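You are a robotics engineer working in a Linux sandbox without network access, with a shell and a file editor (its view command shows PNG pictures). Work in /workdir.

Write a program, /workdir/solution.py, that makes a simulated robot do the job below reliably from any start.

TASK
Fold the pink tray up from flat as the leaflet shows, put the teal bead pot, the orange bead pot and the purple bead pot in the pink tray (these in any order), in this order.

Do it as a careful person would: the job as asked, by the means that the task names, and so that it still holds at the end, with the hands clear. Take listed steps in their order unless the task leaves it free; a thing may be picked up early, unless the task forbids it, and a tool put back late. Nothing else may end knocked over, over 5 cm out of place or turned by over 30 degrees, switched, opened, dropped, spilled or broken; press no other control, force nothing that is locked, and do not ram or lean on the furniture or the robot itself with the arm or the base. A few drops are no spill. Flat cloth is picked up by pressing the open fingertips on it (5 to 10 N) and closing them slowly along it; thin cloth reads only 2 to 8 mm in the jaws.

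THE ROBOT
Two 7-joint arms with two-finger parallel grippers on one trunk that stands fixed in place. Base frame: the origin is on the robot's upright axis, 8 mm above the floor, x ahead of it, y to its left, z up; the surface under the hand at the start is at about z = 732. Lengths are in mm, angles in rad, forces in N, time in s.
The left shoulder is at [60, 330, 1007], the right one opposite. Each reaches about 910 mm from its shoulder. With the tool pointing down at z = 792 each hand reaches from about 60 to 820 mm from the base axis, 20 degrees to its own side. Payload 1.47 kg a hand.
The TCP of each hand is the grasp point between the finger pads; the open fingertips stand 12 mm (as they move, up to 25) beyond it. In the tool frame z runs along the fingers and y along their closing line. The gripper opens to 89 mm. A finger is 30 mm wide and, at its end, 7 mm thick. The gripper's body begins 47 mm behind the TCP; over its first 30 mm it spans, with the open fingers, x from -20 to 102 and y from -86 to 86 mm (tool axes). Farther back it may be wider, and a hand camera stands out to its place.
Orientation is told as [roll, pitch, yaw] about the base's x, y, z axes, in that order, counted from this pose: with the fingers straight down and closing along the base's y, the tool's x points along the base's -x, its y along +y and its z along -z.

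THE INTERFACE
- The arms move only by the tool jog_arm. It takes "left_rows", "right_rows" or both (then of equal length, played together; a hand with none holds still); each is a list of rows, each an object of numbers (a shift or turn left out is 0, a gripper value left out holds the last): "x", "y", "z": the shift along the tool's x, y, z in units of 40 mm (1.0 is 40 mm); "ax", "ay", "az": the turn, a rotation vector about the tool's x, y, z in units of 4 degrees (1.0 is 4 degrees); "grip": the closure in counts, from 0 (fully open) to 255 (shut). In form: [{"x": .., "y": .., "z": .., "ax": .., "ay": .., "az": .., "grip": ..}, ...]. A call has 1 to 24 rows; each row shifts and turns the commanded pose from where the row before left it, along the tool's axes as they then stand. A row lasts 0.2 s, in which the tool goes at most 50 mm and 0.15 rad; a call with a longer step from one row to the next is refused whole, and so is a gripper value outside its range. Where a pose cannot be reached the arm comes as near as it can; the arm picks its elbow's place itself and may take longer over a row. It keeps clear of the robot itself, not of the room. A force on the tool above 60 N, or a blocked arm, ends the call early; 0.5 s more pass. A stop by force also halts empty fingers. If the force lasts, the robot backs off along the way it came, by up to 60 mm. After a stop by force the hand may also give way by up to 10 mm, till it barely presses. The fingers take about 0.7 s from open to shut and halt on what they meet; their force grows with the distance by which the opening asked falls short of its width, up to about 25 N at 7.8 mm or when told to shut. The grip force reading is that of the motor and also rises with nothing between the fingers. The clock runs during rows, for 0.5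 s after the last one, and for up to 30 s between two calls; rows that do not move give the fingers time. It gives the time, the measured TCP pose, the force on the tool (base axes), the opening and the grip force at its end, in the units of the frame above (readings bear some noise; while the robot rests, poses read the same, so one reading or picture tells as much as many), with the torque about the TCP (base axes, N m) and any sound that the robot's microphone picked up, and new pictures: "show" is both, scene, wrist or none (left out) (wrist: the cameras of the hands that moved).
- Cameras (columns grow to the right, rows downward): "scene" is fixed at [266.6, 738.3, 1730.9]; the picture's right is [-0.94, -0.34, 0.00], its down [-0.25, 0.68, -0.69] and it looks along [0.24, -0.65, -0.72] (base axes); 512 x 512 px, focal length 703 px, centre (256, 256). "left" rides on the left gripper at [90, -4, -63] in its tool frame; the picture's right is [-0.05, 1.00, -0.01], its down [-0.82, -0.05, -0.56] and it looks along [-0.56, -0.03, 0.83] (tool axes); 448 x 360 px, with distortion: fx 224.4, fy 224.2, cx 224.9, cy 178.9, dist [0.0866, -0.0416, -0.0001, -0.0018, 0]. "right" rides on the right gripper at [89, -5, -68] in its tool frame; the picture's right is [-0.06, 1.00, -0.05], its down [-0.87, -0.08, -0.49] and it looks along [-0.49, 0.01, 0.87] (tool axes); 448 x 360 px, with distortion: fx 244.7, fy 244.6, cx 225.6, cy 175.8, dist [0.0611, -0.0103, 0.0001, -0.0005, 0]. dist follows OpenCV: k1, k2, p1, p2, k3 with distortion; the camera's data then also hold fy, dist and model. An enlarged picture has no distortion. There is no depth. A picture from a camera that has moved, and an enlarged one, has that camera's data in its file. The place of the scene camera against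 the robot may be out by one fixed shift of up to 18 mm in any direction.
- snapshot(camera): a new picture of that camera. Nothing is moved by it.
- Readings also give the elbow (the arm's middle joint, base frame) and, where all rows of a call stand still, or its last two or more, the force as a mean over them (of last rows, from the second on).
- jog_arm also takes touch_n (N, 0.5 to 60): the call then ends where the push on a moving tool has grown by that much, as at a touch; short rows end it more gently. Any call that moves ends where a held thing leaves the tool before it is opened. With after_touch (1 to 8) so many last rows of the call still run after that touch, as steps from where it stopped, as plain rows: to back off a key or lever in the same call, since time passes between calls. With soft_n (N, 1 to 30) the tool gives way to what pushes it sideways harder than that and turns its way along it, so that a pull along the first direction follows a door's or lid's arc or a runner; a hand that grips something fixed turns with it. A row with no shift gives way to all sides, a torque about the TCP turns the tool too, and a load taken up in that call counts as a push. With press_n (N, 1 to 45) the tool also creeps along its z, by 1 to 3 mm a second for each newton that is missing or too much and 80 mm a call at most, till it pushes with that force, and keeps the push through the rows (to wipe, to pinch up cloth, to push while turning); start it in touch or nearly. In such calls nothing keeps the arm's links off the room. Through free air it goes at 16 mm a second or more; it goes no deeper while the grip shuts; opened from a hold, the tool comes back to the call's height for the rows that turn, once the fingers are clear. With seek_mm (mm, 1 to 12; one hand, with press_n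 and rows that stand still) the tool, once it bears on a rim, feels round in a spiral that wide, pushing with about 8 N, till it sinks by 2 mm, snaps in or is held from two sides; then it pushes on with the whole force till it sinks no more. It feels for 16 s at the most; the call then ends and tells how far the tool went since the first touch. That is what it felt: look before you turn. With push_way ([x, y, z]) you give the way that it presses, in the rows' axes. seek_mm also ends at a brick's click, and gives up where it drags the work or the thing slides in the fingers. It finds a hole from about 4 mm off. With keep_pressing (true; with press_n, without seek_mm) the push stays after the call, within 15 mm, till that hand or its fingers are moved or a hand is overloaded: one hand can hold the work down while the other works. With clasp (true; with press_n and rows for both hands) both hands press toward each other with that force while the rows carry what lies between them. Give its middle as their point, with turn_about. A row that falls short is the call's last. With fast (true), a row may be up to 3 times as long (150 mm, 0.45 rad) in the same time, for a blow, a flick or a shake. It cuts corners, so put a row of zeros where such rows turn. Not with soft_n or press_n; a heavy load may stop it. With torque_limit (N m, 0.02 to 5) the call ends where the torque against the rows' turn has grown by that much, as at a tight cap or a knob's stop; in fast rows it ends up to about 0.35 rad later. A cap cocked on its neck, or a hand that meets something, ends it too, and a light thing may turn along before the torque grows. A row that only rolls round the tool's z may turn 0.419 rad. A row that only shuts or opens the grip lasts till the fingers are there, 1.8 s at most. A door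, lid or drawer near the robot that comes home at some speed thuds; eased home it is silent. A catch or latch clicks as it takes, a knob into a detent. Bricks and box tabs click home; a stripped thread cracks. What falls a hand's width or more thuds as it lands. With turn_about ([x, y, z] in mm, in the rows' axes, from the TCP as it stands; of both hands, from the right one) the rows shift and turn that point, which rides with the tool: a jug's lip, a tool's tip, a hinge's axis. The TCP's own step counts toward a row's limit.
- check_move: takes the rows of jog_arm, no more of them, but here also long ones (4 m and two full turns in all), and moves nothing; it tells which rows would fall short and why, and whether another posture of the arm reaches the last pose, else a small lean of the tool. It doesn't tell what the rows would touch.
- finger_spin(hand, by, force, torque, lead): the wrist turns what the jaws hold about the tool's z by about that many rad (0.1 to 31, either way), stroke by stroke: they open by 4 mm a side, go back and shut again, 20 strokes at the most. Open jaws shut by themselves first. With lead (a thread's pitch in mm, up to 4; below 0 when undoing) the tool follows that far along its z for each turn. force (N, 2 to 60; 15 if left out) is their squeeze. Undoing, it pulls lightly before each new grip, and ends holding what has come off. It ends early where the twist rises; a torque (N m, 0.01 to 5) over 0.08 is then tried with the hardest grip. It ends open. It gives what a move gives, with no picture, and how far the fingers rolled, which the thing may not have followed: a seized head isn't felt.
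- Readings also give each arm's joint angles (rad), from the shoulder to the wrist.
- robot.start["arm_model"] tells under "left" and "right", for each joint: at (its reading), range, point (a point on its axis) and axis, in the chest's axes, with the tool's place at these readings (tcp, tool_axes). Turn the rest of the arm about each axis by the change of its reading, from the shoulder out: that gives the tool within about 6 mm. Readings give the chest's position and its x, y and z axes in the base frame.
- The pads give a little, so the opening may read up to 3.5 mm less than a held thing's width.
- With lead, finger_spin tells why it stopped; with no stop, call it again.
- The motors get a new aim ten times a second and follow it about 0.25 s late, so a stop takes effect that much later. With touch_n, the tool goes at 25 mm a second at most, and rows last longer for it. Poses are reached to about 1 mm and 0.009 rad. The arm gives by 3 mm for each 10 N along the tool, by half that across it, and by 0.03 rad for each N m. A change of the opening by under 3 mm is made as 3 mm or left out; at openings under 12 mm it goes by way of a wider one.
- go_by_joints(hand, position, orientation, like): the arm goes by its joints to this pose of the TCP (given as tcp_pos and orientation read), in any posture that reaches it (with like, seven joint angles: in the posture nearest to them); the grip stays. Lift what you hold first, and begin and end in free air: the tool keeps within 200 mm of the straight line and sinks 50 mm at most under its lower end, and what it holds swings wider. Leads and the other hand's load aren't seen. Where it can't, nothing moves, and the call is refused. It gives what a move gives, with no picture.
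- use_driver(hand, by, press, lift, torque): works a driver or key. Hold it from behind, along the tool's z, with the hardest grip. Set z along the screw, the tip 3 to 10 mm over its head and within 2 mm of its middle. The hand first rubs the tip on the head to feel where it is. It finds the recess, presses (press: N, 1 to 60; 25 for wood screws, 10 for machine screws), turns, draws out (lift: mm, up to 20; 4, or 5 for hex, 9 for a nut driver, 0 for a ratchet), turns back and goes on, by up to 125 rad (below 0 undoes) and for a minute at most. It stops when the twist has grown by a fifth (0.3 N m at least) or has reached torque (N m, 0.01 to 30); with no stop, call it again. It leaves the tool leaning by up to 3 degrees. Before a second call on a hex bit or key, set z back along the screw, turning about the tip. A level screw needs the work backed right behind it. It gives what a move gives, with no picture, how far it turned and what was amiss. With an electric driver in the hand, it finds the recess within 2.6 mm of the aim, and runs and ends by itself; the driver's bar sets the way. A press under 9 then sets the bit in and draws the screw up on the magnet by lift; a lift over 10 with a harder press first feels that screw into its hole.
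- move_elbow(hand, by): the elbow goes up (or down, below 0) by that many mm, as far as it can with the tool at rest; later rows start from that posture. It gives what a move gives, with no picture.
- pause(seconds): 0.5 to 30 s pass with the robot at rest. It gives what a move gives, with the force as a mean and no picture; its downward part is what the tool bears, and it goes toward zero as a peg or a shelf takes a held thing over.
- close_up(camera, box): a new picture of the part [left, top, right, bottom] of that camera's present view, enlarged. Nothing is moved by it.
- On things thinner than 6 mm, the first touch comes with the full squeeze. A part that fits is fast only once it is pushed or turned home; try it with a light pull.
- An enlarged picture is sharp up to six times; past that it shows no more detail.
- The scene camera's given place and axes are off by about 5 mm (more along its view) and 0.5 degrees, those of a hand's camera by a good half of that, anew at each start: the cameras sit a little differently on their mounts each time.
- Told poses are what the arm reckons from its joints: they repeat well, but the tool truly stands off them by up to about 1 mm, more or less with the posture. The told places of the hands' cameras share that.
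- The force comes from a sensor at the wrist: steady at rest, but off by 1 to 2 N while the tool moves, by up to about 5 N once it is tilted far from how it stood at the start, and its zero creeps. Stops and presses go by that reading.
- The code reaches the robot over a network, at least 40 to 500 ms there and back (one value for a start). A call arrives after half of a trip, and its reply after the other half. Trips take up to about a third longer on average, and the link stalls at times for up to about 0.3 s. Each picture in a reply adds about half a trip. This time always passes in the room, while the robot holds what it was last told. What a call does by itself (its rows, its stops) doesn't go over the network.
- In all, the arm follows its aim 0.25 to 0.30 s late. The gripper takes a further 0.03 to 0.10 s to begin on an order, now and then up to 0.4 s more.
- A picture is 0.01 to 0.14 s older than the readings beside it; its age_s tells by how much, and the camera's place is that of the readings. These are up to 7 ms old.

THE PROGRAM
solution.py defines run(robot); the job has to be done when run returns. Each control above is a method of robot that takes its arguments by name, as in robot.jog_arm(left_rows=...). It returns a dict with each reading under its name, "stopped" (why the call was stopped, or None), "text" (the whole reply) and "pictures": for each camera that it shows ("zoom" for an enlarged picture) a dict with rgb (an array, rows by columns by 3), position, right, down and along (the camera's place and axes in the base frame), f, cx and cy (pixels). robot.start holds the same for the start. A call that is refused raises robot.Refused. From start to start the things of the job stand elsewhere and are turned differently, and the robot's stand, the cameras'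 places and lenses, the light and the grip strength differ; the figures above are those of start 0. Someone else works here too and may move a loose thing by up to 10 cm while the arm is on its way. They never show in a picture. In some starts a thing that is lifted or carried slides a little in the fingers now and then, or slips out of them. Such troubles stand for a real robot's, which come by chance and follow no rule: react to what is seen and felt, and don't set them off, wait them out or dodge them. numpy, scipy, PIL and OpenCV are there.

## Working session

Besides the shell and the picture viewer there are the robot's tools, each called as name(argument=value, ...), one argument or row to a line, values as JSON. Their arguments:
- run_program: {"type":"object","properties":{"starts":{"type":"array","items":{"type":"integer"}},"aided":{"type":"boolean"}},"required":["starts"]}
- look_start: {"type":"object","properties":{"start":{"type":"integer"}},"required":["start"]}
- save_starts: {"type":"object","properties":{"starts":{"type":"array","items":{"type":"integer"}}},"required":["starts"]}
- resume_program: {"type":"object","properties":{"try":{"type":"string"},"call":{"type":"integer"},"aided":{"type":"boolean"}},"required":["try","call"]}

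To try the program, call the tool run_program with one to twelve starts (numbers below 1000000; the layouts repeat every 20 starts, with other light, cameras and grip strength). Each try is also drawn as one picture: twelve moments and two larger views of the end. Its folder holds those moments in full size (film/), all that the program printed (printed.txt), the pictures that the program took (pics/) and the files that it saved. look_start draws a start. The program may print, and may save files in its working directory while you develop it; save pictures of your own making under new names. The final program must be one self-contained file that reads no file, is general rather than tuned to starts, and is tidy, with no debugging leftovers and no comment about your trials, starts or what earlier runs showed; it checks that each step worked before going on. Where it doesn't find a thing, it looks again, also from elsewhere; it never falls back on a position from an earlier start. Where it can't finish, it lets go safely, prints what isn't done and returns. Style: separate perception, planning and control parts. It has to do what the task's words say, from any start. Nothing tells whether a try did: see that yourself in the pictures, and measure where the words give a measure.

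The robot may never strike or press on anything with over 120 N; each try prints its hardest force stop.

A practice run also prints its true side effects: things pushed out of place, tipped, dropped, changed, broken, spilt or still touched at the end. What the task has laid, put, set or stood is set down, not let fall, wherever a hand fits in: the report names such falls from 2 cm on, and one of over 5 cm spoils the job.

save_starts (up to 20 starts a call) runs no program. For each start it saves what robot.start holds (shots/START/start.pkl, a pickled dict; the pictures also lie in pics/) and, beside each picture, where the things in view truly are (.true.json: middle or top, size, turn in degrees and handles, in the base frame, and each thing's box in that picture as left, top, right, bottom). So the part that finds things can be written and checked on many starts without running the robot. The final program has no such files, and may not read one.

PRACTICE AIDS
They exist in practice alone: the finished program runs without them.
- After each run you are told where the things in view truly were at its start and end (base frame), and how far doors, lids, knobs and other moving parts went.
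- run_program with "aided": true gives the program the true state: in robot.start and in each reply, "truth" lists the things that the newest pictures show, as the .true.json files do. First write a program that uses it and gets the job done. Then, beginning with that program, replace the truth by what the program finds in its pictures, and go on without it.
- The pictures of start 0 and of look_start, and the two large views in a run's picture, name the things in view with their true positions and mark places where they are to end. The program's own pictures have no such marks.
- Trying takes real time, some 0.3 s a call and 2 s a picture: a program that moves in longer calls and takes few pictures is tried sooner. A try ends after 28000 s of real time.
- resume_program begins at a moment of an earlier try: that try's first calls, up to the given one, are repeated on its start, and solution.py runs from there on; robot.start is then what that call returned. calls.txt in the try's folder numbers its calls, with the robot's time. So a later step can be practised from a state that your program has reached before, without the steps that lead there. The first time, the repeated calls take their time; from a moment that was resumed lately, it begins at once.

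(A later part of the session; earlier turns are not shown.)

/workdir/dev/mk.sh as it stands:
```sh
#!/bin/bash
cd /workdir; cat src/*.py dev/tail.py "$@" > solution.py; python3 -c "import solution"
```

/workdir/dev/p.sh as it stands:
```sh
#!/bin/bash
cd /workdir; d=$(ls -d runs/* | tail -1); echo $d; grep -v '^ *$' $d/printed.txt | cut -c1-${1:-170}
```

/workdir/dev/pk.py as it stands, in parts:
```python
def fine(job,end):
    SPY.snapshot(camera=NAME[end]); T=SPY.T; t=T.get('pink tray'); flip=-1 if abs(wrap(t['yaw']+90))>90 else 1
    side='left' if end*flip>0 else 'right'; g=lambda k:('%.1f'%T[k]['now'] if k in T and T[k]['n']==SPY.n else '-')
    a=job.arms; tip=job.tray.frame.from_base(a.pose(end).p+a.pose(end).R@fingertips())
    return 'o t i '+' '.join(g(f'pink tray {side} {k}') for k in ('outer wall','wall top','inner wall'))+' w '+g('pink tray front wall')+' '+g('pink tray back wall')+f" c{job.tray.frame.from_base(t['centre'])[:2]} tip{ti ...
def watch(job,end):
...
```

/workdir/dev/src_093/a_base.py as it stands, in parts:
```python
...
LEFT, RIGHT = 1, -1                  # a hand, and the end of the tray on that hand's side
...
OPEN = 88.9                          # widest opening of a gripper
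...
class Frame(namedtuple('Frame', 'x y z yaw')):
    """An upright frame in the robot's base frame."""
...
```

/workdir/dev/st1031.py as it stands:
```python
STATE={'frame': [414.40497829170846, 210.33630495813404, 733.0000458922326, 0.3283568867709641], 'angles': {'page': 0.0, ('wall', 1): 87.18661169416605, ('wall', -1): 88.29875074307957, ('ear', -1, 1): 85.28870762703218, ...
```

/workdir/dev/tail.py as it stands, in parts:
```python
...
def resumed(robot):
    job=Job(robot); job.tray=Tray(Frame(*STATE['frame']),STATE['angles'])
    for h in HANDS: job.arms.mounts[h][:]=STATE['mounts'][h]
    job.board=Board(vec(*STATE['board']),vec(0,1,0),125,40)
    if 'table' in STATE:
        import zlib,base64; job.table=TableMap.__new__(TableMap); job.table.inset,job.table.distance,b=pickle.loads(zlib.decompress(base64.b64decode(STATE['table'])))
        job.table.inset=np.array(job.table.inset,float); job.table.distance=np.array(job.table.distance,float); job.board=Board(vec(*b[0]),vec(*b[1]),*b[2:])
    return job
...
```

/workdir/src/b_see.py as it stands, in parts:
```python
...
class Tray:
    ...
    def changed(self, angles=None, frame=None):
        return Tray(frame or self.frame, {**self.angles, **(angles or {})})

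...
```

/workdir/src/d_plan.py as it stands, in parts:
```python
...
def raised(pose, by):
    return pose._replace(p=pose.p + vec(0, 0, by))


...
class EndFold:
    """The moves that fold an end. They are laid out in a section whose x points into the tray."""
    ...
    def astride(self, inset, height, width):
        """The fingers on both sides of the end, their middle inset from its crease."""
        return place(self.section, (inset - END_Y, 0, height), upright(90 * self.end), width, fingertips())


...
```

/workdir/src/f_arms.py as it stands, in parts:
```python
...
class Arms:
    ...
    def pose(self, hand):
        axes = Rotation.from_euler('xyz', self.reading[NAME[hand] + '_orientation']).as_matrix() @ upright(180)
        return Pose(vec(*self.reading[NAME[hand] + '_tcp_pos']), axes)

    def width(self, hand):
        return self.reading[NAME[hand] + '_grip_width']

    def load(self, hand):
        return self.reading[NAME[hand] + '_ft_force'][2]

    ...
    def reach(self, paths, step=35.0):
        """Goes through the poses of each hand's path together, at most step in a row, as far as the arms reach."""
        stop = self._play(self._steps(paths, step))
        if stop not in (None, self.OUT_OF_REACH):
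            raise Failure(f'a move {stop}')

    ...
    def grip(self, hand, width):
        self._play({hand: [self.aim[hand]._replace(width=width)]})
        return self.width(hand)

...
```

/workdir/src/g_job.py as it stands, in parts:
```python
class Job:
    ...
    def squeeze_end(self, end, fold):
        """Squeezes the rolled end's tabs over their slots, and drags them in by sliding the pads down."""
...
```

resume_program(
  try="094_start1031",
  call=239,
  aided=true,
)

```text
start 1031: the program ran to its end; ended at 438 s after 16 calls; force stops 0; side effects: gift tray left front ear is still touched; gift tray left back ear is still touched; picture: runs/105_start1031/film.png
truly, at the start (base frame, mm): pink tray middle [445.0, 198.0, 733.0], turned -85.0 degrees; bead pot middle [393.0, -86.0, 763.0], turned -40.0 degrees; pink tray inside top [449.0, 198.0, 734.0], turned -85.0 degrees; bead pot middle [446.0, -138.0, 763.0], turned 85.0 degrees; bead pot middle [517.0, -174.0, 763.0], turned 85.0 degrees; pot board middle [453.0, -138.0, 738.0], turned -127.0 degrees; pink tray left outer wall middle [435.0, 316.0, 733.0], turned to 0.0 degrees (shut 90.0, open 0.0); pink tray back wall middle [527.0, 205.0, 733.0], turned to -0.0 degrees (shut 90.0, open 0.0); pink tray left back ear middle [514.0, 323.0, 733.0], turned to 0.0 degrees (shut 90.0, open 0.0); pink tray left wall top middle [433.0, 342.0, 733.0], turned to -0.0 degrees (shut 90.0, open 0.0); pink tray left inner wall middle [430.0, 366.0, 733.0], turned to -0.0 degrees (shut 90.0, open 0.0); pink tray front wall middle [364.0, 191.0, 733.0], turned to -0.0 degrees (shut 90.0, open 0.0); pink tray left front ear middle [355.0, 309.0, 733.0], turned to -0.0 degrees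 (shut 90.0, open 0.0); gift tray leaflet middle [719.0, 204.0, 864.0], turned -82.0 degrees; bottle of distilled water middle [572.0, -363.0, 827.0], turned 2.0 degrees; pink tray right inner wall middle [460.0, 29.0, 733.0], turned to -0.0 degrees (shut 90.0, open 0.0)
truly, at the end (base frame, mm): pink tray middle [413.0, 211.0, 733.0], turned -89.0 degrees; pink tray inside top [417.0, 211.0, 734.0], turned -89.0 degrees; pink tray right inner wall middle [414.0, 120.0, 757.0], turned to 103.8 degrees (shut 90.0, open 0.0); pink tray right outer wall middle [414.0, 115.0, 756.0], turned to 89.5 degrees (shut 90.0, open 0.0); pink tray right wall top middle [414.0, 117.0, 779.0], turned to 75.1 degrees (shut 90.0, open 0.0); pink tray right back ear middle [447.0, 118.0, 754.0], turned to 89.5 degrees (shut 90.0, open 0.0); pink tray left back ear middle [445.0, 306.0, 754.0], turned to 87.9 degrees (shut 90.0, open 0.0); pink tray left outer wall middle [412.0, 326.0, 746.0], turned to 34.3 degrees (shut 90.0, open 0.0); pink tray left wall top middle [411.0, 347.0, 760.0], turned to 1.3 degrees (shut 90.0, open 0.0); pink tray left front ear middle [380.0, 305.0, 753.0], turned to 88.6 degrees (shut 90.0, open 0.0); pink tray left inner wall middle [411.0, 367.0, 775.0], turned to 1.3 degrees (shut 90.0, open 0.0); pink tray back wall middle [471.0, 212.0, 756.0], turned to 91.2 degrees (shut 90.0, open 0.0); pink tray front wall middle [355.0, 210.0, 756.0], turned to 91.8 degrees (shut 90.0, open 0.0); pot board middle [453.0, -138.0, 738.0], turned -127.0 degrees; gift tray leaflet middle [719.0, 204.0, 864.0], turned -82.0 degrees; steel bench block middle [669.0, 587.0, 745.0], turned -91.0 degrees
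truly, parts that move: pink tray left outer wall turns from 90 (shut) to 0 (open) degrees: 0 at the start, 0 to 34.4 on the way, 34.3 at the end; pink tray back wall turns from 90 (shut) to 0 (open) degrees: -0 at the start, -0 to 91.2 on the way, 91.2 at the end; pink tray left back ear turns from 90 (shut) to 0 (open) degrees: 0 at the start, 0 to 87.9 on the way, 87.9 at the end; pink tray left wall top turns from 90 (shut) to 0 (open) degrees: -0 at the start, -0 to 1.3 on the way, 1.3 at the end; pink tray left inner wall turns from 90 (shut) to 0 (open) degrees: -0 at the start, -0 to 1.4 on the way, 1.3 at the end; pink tray front wall turns from 90 (shut) to 0 (open) degrees: -0 at the start, -0 to 91.8 on the way, 91.8 at the end; pink tray left front ear turns from 90 (shut) to 0 (open) degrees: -0 at the start, -0 to 88.6 on the way, 88.6 at the end; pink tray right inner wall turns from 90 (shut) to 0 (open) degrees: -0 at the start, -0 to 106.4 on the way, 103.8 at the end
```

```bash
cd /workdir && dev/p.sh
```

```text
runs/105_start1031
    1 squeeze_end o t i 89.6 82.0 87.3 w 91.7 90.8 c[0. 0.] tip[  1.  -90.3  17.1] wd12.1 g28.2 F[-4.6 -3.3 10.6]
    3 squeeze_end o t i 88.5 77.4 84.4 w 91.8 90.8 c[0. 0.] tip[  0.7 -90.3  17.5] wd18.9 g0.2 F[0.1 1.3 1.4]
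    5 squeeze_end o t i 88.7 78.5 87.2 w 91.8 90.8 c[0. 0.] tip[  0.8 -89.6   7.4] wd18.9 g0.4 F[-0.1  0.5  1. ]
    7 squeeze_end o t i 89.7 74.0 106.4 w 91.8 91.1 c[0. 0.] tip[  0.6 -93.    7.1] wd6.5 g9.2 F[-0.1  2.7  0.5]
    9 squeeze_end o t i 89.7 74.0 106.4 w 91.8 91.1 c[0. 0.] tip[  0.6 -93.    7.1] wd6.5 g9.5 F[0.  2.6 0.8]
    11 squeeze_end o t i 89.7 74.9 105.5 w 91.8 91.1 c[0. 0.] tip[  1.3 -93.1   5. ] wd6.5 g9.4 F[-4.2 -2.7 12.9]
    13 squeeze_end o t i 89.5 75.0 103.8 w 91.8 91.1 c[0. 0.] tip[  1.3 -93.3   4.7] wd17.7 g0.0 F[0.5 0.4 0.5]
    15 o t i 89.5 75.1 103.8 w 91.8 91.2 c[0. 0.] tip[  1.2 -93.4   4.9] wd88.4 g0.0 F[0.4 0.4 0.8]
ELBOW (-269, 7)
```

```bash
cd /workdir && cat > dev/x21.py <<'E'
def main(robot):
    job=resumed(robot); a=job.arms; end=RIGHT
    job.tray=job.tray.changed(frame=Frame(413,211,733,0.8)); fold=EndFold(job.tray.frame,end)
    a.aim[end]=fold.astride(5.7,15.4,18)
    for k in range(6):
        print('L',a.pose(LEFT).p,a.reading['left_ft_force'],a.width(LEFT),fine(job,end).split(' tip')[0])
        if a.load(LEFT)<3.5: break
        a.reach({LEFT:[raised(a.aim[LEFT],1)]})
    watch(job,end); job.squeeze_end(end,fold); a.grip(end,OPEN)
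E
dev/mk.sh dev/st1031.py dev/pk.py dev/x21.py
```

```text
(no output)
```

resume_program(
  try="094_start1031",
  call=239,
  aided=true,
)

```text
start 1031: the program ran to its end; ended at 446 s after 29 calls; force stops 0; side effects: none; picture: runs/106_start1031/film.png
truly, at the start (base frame, mm): pink tray middle [445.0, 198.0, 733.0], turned -85.0 degrees; bead pot middle [393.0, -86.0, 763.0], turned -40.0 degrees; pink tray inside top [449.0, 198.0, 734.0], turned -85.0 degrees; bead pot middle [446.0, -138.0, 763.0], turned 85.0 degrees; bead pot middle [517.0, -174.0, 763.0], turned 85.0 degrees; pot board middle [453.0, -138.0, 738.0], turned -127.0 degrees; pink tray left outer wall middle [435.0, 316.0, 733.0], turned to 0.0 degrees (shut 90.0, open 0.0); pink tray back wall middle [527.0, 205.0, 733.0], turned to -0.0 degrees (shut 90.0, open 0.0); pink tray left back ear middle [514.0, 323.0, 733.0], turned to 0.0 degrees (shut 90.0, open 0.0); pink tray left wall top middle [433.0, 342.0, 733.0], turned to -0.0 degrees (shut 90.0, open 0.0); pink tray left inner wall middle [430.0, 366.0, 733.0], turned to -0.0 degrees (shut 90.0, open 0.0); pink tray front wall middle [364.0, 191.0, 733.0], turned to -0.0 degrees (shut 90.0, open 0.0); pink tray left front ear middle [355.0, 309.0, 733.0], turned to -0.0 degrees (shut 90.0, open 0.0); gift tray leaflet middle [719.0, 204.0, 864.0], turned -82.0 degrees; bottle of distilled water middle [572.0, -363.0, 827.0], turned 2.0 degrees; pink tray right inner wall middle [460.0, 29.0, 733.0], turned to -0.0 degrees (shut 90.0, open 0.0)
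truly, at the end (base frame, mm): pink tray middle [415.0, 212.0, 733.0], turned -89.0 degrees; pink tray inside top [419.0, 212.0, 734.0], turned -89.0 degrees; pink tray right inner wall middle [416.0, 121.0, 757.0], turned to 100.7 degrees (shut 90.0, open 0.0); pink tray right outer wall middle [416.0, 116.0, 756.0], turned to 89.5 degrees (shut 90.0, open 0.0); pink tray right wall top middle [416.0, 118.0, 779.0], turned to 78.2 degrees (shut 90.0, open 0.0); pink tray right front ear middle [381.0, 118.0, 757.0], turned to 89.5 degrees (shut 90.0, open 0.0); pink tray right back ear middle [452.0, 119.0, 757.0], turned to 89.5 degrees (shut 90.0, open 0.0); pink tray left back ear middle [450.0, 312.0, 757.0], turned to 75.7 degrees (shut 90.0, open 0.0); pink tray left front ear middle [377.0, 311.0, 757.0], turned to 75.7 degrees (shut 90.0, open 0.0); pink tray left outer wall middle [413.0, 328.0, 745.0], turned to 31.4 degrees (shut 90.0, open 0.0); pink tray left wall top middle [413.0, 349.0, 758.0], turned to 1.3 degrees (shut 90.0, open 0.0); pink tray left inner wall middle [412.0, 370.0, 772.0], turned to 1.3 degrees (shut 90.0, open 0.0); pink tray front wall middle [354.0, 211.0, 756.0], turned to 83.6 degrees (shut 90.0, open 0.0); pink tray back wall middle [476.0, 213.0, 756.0], turned to 83.6 degrees (shut 90.0, open 0.0); pot board middle [453.0, -138.0, 738.0], turned -127.0 degrees; gift tray leaflet middle [719.0, 204.0, 864.0], turned -82.0 degrees
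truly, parts that move: pink tray left outer wall turns from 90 (shut) to 0 (open) degrees: 0 at the start, 0 to 39.2 on the way, 31.4 at the end; pink tray back wall turns from 90 (shut) to 0 (open) degrees: -0 at the start, -0 to 136 on the way, 83.6 at the end; pink tray left back ear turns from 90 (shut) to 0 (open) degrees: 0 at the start, -0.2 to 120.4 on the way, 75.7 at the end; pink tray left wall top turns from 90 (shut) to 0 (open) degrees: -0 at the start, -0 to 7.7 on the way, 1.3 at the end; pink tray left inner wall turns from 90 (shut) to 0 (open) degrees: -0 at the start, -0 to 7 on the way, 1.3 at the end; pink tray front wall turns from 90 (shut) to 0 (open) degrees: -0 at the start, -0 to 135.4 on the way, 83.6 at the end; pink tray left front ear turns from 90 (shut) to 0 (open) degrees: -0 at the start, -0.1 to 121.2 on the way, 75.7 at the end; pink tray right inner wall turns from 90 (shut) to 0 (open) degrees: -0 at the start, -0 to 107.3 on the way, 100.7 at the end
```

```bash
cd /workdir && dev/p.sh
```

```text
runs/106_start1031
L [416.9 306.6 792.3] [-0.4, -0.5, 11.1] 79.2 o t i 88.8 91.9 67.9 w - 90.8 c[0. 0.]
L [417.1 306.5 792.4] [-0.4, 0.1, 10.8] 79.2 o t i 88.8 91.9 67.3 w - 90.8 c[0. 0.]
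L [417.1 306.5 792.6] [-0.2, -0.1, 9.0] 78.9 o t i 88.8 91.9 67.2 w - 90.8 c[0. 0.]
L [416.5 306.4 792.8] [0.7, -0.1, 6.3] 78.0 o t i 88.8 91.9 67.2 w - 90.8 c[0. 0.]
L [416.  306.4 793. ] [1.1, -0.2, 4.8] 78.0 o t i 88.8 91.9 67.2 w - 90.8 c[0. 0.]
  STOP 10 stopped in row 1 (left hand): the held thing left the tool; the commanded pose is now the measured one
L [416.3 306.3 796.9] [-0.1, 0.2, -0.2] 80.8 o t i 89.0 94.5 63.3 w - 85.0 c[-0. -3.]
    14 squeeze_end o t i 90.0 73.0 107.3 w 83.6 - c[1. 3.] tip[  1.2 -89.6  15.1] wd6.5 g14.9 F[ 0.1 -0.9  4.3]
    16 squeeze_end o t i 88.6 71.4 88.2 w 82.8 - c[ 1. -2.] tip[  1.  -89.6  15. ] wd18.9 g0.8 F[0.1 0.2 0.3]
    18 squeeze_end o t i 88.7 73.3 89.8 w 82.9 - c[ 1. -1.] tip[ -0.  -88.7   8.4] wd18.4 g0.6 F[ 0.6 -0.2  1.4]
    20 squeeze_end o t i 89.7 73.2 107.1 w 83.2 - c[1. 1.] tip[  0.1 -92.6   7.9] wd6.5 g10.2 F[0.7 0.3 0.2]
    22 squeeze_end o t i 89.7 73.2 107.1 w 83.3 - c[ 1. -0.] tip[  0.1 -92.7   7.9] wd6.5 g10.4 F[ 0.4 -0.1 -0.1]
    24 squeeze_end o t i 89.7 76.8 103.6 w 83.6 - c[2. 2.] tip[  0.9 -91.5   7.3] wd6.5 g9.9 F[-3.3 -3.9 14. ]
    26 squeeze_end o t i 89.5 78.2 100.7 w 83.6 - c[2. 1.] tip[  0.9 -91.6   7.1] wd17.7 g0.1 F[0.4 0.2 0.3]
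    28 o t i 89.5 78.2 100.7 w 83.6 - c[2. 1.] tip[  0.9 -91.6   7.1] wd88.4 g0.1 F[0.4 0.2 0.2]
ELBOW (-271, 4)
```

```bash
cd /workdir && ls -la . src dev | head -120 && wc -l src/* && cat dev/final.sh dev/mk.sh dev/p.sh
```

```text
.:
total 136
drwxr-xr-x   8 agent agent  4096 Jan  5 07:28 .
drwxr-xr-x  22 root  root   4096 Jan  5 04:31 ..
drwxr-xr-x   7 agent agent  4096 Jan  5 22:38 dev
drwxr-xr-x   2 agent agent  4096 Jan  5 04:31 pics
drwxr-xr-x 231 agent agent 12288 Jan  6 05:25 runs
drwxr-xr-x  52 agent agent  4096 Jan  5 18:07 shots
-rw-r--r--   1 agent agent 97209 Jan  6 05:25 solution.py
drwxr-xr-x   2 agent agent  4096 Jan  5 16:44 src
drwxr-xr-x   3 agent agent  4096 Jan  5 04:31 start0

dev:
total 89336
drwxr-xr-x 7 agent agent     4096 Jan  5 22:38 .
drwxr-xr-x 8 agent agent     4096 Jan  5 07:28 ..
-rw-r--r-- 1 agent agent     2432 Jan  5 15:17 e1.py
-rw-r--r-- 1 agent agent     1575 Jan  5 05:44 e10.py
-rw-r--r-- 1 agent agent     1327 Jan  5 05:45 e11.py
-rw-r--r-- 1 agent agent     1072 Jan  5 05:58 e12.py
-rw-r--r-- 1 agent agent     1603 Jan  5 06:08 e13.py
-rw-r--r-- 1 agent agent     1082 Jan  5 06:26 e14.py
-rw-r--r-- 1 agent agent      625 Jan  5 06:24 e15.py
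-rw-r--r-- 1 agent agent     1430 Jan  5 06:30 e16.py
-rw-r--r-- 1 agent agent      415 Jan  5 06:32 e17.py
-rw-r--r-- 1 agent agent     1182 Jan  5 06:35 e18.py
-rw-r--r-- 1 agent agent      691 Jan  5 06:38 e19.py
-rw-r--r-- 1 agent agent      674 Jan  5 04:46 e2.py
-rw-r--r-- 1 agent agent      179 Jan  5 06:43 e20.py
-rw-r--r-- 1 agent agent      166 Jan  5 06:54 e21.py
-rw-r--r-- 1 agent agent      180 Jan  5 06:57 e22.py
-rw-r--r-- 1 agent agent      774 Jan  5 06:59 e23.py
-rw-r--r-- 1 agent agent      534 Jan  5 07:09 e24.py
-rw-r--r-- 1 agent agent      275 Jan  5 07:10 e25.py
-rw-r--r-- 1 agent agent      792 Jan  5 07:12 e26.py
-rw-r--r-- 1 agent agent      835 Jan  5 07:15 e27.py
-rw-r--r-- 1 agent agent     1535 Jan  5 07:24 e28.py
-rw-r--r-- 1 agent agent     1226 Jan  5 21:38 e29.py
-rw-r--r-- 1 agent agent     1339 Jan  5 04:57 e3.py
-rw-r--r-- 1 agent agent      873 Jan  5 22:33 e30.py
-rw-r--r-- 1 agent agent     1035 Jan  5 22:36 e31.py
-rw-r--r-- 1 agent agent     2448 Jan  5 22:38 e32.py
-rw-r--r-- 1 agent agent     1330 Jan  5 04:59 e4.py
-rw-r--r-- 1 agent agent     2045 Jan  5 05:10 e5.py
-rw-r--r-- 1 agent agent     2049 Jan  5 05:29 e6.py
-rw-r--r-- 1 agent agent      963 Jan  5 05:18 e7.py
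-rw-r--r-- 1 agent agent     1801 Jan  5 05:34 e8.py
-rw-r--r-- 1 agent agent     2203 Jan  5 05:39 e9.py
-rw-r--r-- 1 agent agent      435 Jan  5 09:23 ed.py
-rwxr-xr-x 1 agent agent      876 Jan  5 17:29 final.sh
-rw-r--r-- 1 agent agent      266 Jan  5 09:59 hist.py
-rw-r--r-- 1 agent agent      659 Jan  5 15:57 k2.py
-rw-r--r-- 1 agent agent     1325 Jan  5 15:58 k3.py
-rw-r--r-- 1 agent agent      377 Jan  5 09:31 kin.py
-rw-r--r-- 1 agent agent      725 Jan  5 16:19 l1.py
-rw-r--r-- 1 agent agent      657 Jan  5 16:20 l2.py
-rw-r--r-- 1 agent agent      976 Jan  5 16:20 l3.py
-rw-r--r-- 1 agent agent      812 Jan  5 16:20 l4.py
-rw-r--r-- 1 agent agent     1152 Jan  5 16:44 l5.py
-rw-r--r-- 1 agent agent      802 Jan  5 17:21 l6.py
-rw-r--r-- 1 agent agent     2859 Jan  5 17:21 l7.py
-rw-r--r-- 1 agent agent      705 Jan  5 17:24 l8.py
-rw-r--r-- 1 agent agent      635 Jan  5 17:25 l9.py
-rwxr-xr-x 1 agent agent      163 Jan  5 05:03 last.sh
-rwxr-xr-x 1 agent agent      204 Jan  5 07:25 lastn.sh
-rw-r--r-- 1 agent agent     5960 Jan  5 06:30 lib0.py
-rw-r--r-- 1 agent agent     1768 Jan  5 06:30 lib1.py
-rw-r--r-- 1 agent agent     4532 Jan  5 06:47 lib2.py
-rw-r--r-- 1 agent agent     3728 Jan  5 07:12 lib3.py
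-rw-r--r-- 1 agent agent 81897833 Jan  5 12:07 lids.pkl
-rw-r--r-- 1 agent agent  1696661 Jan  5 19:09 m.png
-rwxr-xr-x 1 agent agent       99 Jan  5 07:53 mk.sh
-rw-r--r-- 1 agent agent      659 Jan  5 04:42 mont.py
-rw-r--r-- 1 agent agent     1498 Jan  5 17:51 o1.py
-rw-r--r-- 1 agent agent      993 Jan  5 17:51 o2.py
-rw-r--r-- 1 agent agent    32770 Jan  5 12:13 o3.pkl
-rw-r--r-- 1 agent agent     1089 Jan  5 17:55 o3.py
-rw-r--r-- 1 agent agent     1051 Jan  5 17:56 o4.py
-rw-r--r-- 1 agent agent    17498 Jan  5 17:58 o4a.pkl
-rw-r--r-- 1 agent agent    17498 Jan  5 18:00 o4b.pkl
-rw-r--r-- 1 agent agent      340 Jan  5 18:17 o5.pkl
-rw-r--r-- 1 agent agent     2091 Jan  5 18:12 o5.py
-rw-r--r-- 1 agent agent     1092 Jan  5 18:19 o6.py
-rwxr-xr-x 1 agent agent      113 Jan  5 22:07 p.sh
-rw-r--r-- 1 agent agent      636 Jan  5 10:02 pic.py
-rw-r--r-- 1 agent agent     1497 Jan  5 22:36 pk.py
-rw-r--r-- 1 agent agent      641 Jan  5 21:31 r1.py
-rw-r--r-- 1 agent agent      925 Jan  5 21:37 r2.py
-rw-r--r-- 1 agent agent      482 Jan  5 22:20 r3.py
-rw-r--r-- 1 agent agent     1130 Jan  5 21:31 replay.py
-rw-r--r-- 1 agent agent      878 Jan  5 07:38 s1.py
-rw-r--r-- 1 agent agent  3656427 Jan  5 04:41 scenes0.png
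-rw-r--r-- 1 agent agent  3488831 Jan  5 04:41 scenes1.png
-rw-r--r-- 1 agent agent    83395 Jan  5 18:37 solution_079.py
-rw-r--r-- 1 agent agent    85043 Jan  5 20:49 solution_093.py
drwxr-xr-x 2 agent agent     4096 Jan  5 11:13 src_052
drwxr-xr-x 2 agent agent     4096 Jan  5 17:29 src_076
drwxr-xr-x 2 agent agent     4096 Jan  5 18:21 src_078
drwxr-xr-x 2 agent agent     4096 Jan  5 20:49 src_093
drwxr-xr-x 2 agent agent     4096 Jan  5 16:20 src_before_lying
-rw-r--r-- 1 agent agent      722 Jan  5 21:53 st.py
-rw-r--r-- 1 agent agent      719 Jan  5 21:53 st1031.py
-rw-r--r-- 1 agent agent      722 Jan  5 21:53 st1136.py
-rw-r--r-- 1 agent agent      882 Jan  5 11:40 state.py
-rw-r--r-- 1 agent agent      686 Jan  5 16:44 state2.py
-rwxr-xr-x 1 agent agent      543 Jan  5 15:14 sum.sh
-rw-r--r-- 1 agent agent     1723 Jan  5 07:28 t1.py
-rw-r--r-- 1 agent agent      610 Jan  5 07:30 t2.py
-rw-r--r-- 1 agent agent     1678 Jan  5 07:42 t3.py
-rw-r--r-- 1 agent agent      719 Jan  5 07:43 t4.py
-rw-r--r-- 1 agent agent     1171 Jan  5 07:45 t5.py
-rw-r--r-- 1 agent agent     1154 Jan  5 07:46 t6.py
-rw-r--r-- 1 agent agent     1161 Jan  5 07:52 t7.py
-rw-r--r-- 1 agent agent     1700 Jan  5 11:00 t8.py
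-rw-r--r-- 1 agent agent     7902 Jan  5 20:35 tail.py
-rw-r--r-- 1 agent agent     1343 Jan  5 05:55 top.py
-rw-r--r-- 1 agent agent      726 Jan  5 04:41 truth.py
-rw-r--r-- 1 agent agent      525 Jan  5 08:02 x1.py
-rw-r--r-- 1 agent agent      363 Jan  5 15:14 x10.py
-rw-r--r-- 1 agent agent      729 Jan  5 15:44 x11.py
  108 src/a_base.py
  276 src/b_see.py
  189 src/c_see.py
  315 src/d_plan.py
  170 src/e_plan.py
  156 src/f_arms.py
  571 src/g_job.py
 1785 total
#!/bin/bash
cd /workdir; python3 - <<'P'
import glob,re
s='\n\n\n'.join(open(f).read().strip('\n') for f in sorted(glob.glob('src/*.py')))+'\n'
s=re.sub(r'\n{4,}','\n\n\n',s)
open('solution.py','w').write(s)
import ast,collections
t=ast.parse(s); words=collections.Counter(re.findall(r'\w+',s))
names=[n.name for n in ast.walk(t) if isinstance(n,(ast.FunctionDef,ast.ClassDef))]+[n.id for n in ast.walk(t) if isinstance(n,ast.Name) and isinstance(n.ctx,ast.Store)]+[n.attr for n in ast.walk(t) if isinstance(n,ast.Attribute) and isinstance(n.ctx,ast.Store)]+[a.asname or a.name for n in ast.walk(t) if isinstance(n,(ast.Import,ast.ImportFrom)) for a in n.names]
print('unused:',sorted({n for n in names if words[n]<2}),'lines',s.count('\n'),'longest',max(map(len,s.split('\n'))))
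P
python3 -c "import solution"; python3 -m pyflakes solution.py 2>/dev/null; md5sum solution.py
#!/bin/bash
cd /workdir; cat src/*.py dev/tail.py "$@" > solution.py; python3 -c "import solution"
#!/bin/bash
cd /workdir; d=$(ls -d runs/* | tail -1); echo $d; grep -v '^ *$' $d/printed.txt | cut -c1-${1:-170}
```

```bash
cd /workdir && cat src/f_arms* 
```

```text
# ======================================================================================
# Control
# ======================================================================================

class Arms:
    """Moves the hands along poses in the base frame and keeps the newest readings."""
    OUT_OF_REACH = 'out of reach'

    def __init__(self, robot):
        self.robot = robot
        self.reading = robot.start
        self.aim = {hand: self.pose(hand) for hand in HANDS}
        self.models = {hand: ArmModel(robot.start, hand) for hand in HANDS}
        self.mounts = {hand: np.zeros(6) for hand in HANDS}
        self.clicks = 0              # how many the microphone has picked up
        self.pressing = set()        # the hands that were left pressing down

    def pose(self, hand):
        axes = Rotation.from_euler('xyz', self.reading[NAME[hand] + '_orientation']).as_matrix() @ upright(180)
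        return Pose(vec(*self.reading[NAME[hand] + '_tcp_pos']), axes)

    def width(self, hand):
        return self.reading[NAME[hand] + '_grip_width']

    def load(self, hand):
        return self.reading[NAME[hand] + '_ft_force'][2]

    def view(self, hand):
        self._note(self.robot.snapshot(camera=NAME[hand]))
        return View(self.reading['pictures'][NAME[hand]], self.mounts[hand])

    def _note(self, reply):
        self.reading = {**self.reading, **reply}
        self.clicks += ' '.join(re.findall(r'heard:.*', reply['text'])).count('click')

    def _rows(self, hand, poses):
        rows, last = [], self.aim[hand]
        for pose in poses:
            shift = last.R.T @ (pose.p - last.p) / 40
            turn = np.degrees(Rotation.from_matrix(last.R.T @ pose.R).as_rotvec()) / 4
            row = dict(zip(('x', 'y', 'z', 'ax', 'ay', 'az'), np.r_[shift, turn].tolist()))
            if pose.width is not None:
                row['grip'] = int(round(255 * (1 - pose.width / OPEN)))
            rows.append(row)
            last = pose
        return rows

    def _jog(self, steps, **options):
        rows = {NAME[hand] + '_rows': self._rows(hand, poses) for hand, poses in steps.items()}
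        self._note(self.robot.jog_arm(**rows, **options))

    def _restore(self, hand):
        """Gives a resting hand its aim back, which a stop of the other hand has cancelled too."""
        aim, self.aim[hand] = self.aim[hand], self.pose(hand)
        self._jog({hand: [aim._replace(width=None)]})
        self.aim[hand] = aim

    def _play(self, steps, **options):
        """Sends one row for each pose, and tells why the arms stopped, if they did."""
        interruptions = 0
        self.pressing -= set(steps)
        while any(steps.values()):
            self._jog({hand: poses[:24] for hand, poses in steps.items()}, **options)
            stop = self.reading['stopped'] or (self.OUT_OF_REACH if self.OUT_OF_REACH in self.reading['text'] else None)
            for hand, poses in steps.items():
                self.aim[hand] = self.pose(hand) if stop else poses[:24][-1]
            if not stop:
                steps = {hand: poses[24:] for hand, poses in steps.items()}
            elif 'left the tool' in stop and interruptions < 12:     # card that springs off a finger reads so
                interruptions += 1
                row = int(re.search(r'row (\d+)', stop).group(1)) if 'row ' in stop else 24
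                row = min(row, *map(len, steps.values()))
                steps = self._steps({hand: poses[row - 1:] for hand, poses in steps.items()}, 40)
                for hand in set(HANDS) - set(steps) - self.pressing:
                    self._restore(hand)
            else:
                return stop
        return None

    def _steps(self, paths, step):
        steps, last = {hand: [] for hand in paths}, dict(self.aim)
        for goals in zip(*paths.values()):
            segments = {hand: Segment(hand, last[hand], goal) for hand, goal in zip(paths, goals)}
            count = max(segment.rows_needed(step) for segment in segments.values())
            for hand, segment in segments.items():
                steps[hand] += [segment.at((index + 1) / count) for index in range(count)]
                last[hand] = segment.end
        return steps

    def reach(self, paths, step=35.0):
        """Goes through the poses of each hand's path together, at most step in a row, as far as the arms reach."""
        stop = self._play(self._steps(paths, step))
        if stop not in (None, self.OUT_OF_REACH):
            raise Failure(f'a move {stop}')

    def move(self, paths, step=35.0):
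        """The same, but the hands have to arrive, except for what the arms give under a load."""
        self.reach(paths, step)
        for hand, path in paths.items():
            if not (close(self.aim[hand], path[-1], 8) and close(self.pose(hand), path[-1], 20)):
                raise Failure(f'the {NAME[hand]} hand fell short of its goal')

    def swing(self, hand, goal):
        """Through free air by the joints, which also sets the elbow upright again."""
        orientation = Rotation.from_matrix(goal.R @ upright(180).T).as_euler('xyz')
        angles = self.models[hand].refine(posture(hand, goal), goal)
        try:
            self._note(self.robot.go_by_joints(hand=NAME[hand], position=goal.p.tolist(),
                                               orientation=orientation.tolist(), like=angles.tolist()))
        except self.robot.Refused:
            self.reach({hand: [goal]})
        self.aim[hand] = self.pose(hand)

    def travel(self, goals, floor):
        """From free air to the goals, or as near as the arms come, crossing no lower than the height floor."""
        starts = {hand: self.pose(hand) for hand in goals}
        self.aim.update(starts)
        crossing = [hand for hand, goal in goals.items() if not close(goal, starts[hand], 20)]
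        self.reach({hand: [raised(starts[hand], max(floor - starts[hand].p[2], 0))] for hand in crossing})
        for hand in sorted(crossing, key=lambda hand: hand * (starts[hand].p[1] - goals[hand].p[1])):
            self.swing(hand, raised(goals[hand], max(floor - goals[hand].p[2], 0)))
        self.reach({hand: [goal] for hand, goal in goals.items()})
        self.aim.update({hand: self.pose(hand) for hand in goals})

    def grip(self, hand, width):
        self._play({hand: [self.aim[hand]._replace(width=width)]})
        return self.width(hand)

    def lower(self, hand, depth, force=3.0):
        """Lowers the hand gently, and tells whether it met something on the way."""
        steps = self._steps({hand: [raised(self.aim[hand], -depth)._replace(width=None)]}, 2 * force / 3)
        return self._play(steps, touch_n=force) not in (None, self.OUT_OF_REACH)

    def press(self, hand, force):
        """Leaves the hand pressing down."""
        pose = self.aim[hand]._replace(width=None)
        self._play({hand: [pose] * 6}, press_n=force, keep_pressing=True, push_way=(-pose.R[2]).tolist())
        self.pressing.add(hand)

    def relieve(self, hand, load):
        """Lifts the hand bit by bit till it bears no more than that load."""
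        for _ in range(5):
            if self.load(hand) > load:
                self.reach({hand: [raised(self.aim[hand], 1)]})

    def ease_off(self, hand):
        """Lifts a pressing hand off its work."""
        self.aim[hand] = self.pose(hand)
        self._play(self._steps({hand: [raised(self.aim[hand], 24)]}, 4))
        self.aim[hand] = self.pose(hand)

    def go_home(self):
        """Lifts both hands over everything on the table and takes them home."""
        self.travel(HOME, HOME[LEFT].p[2])
```

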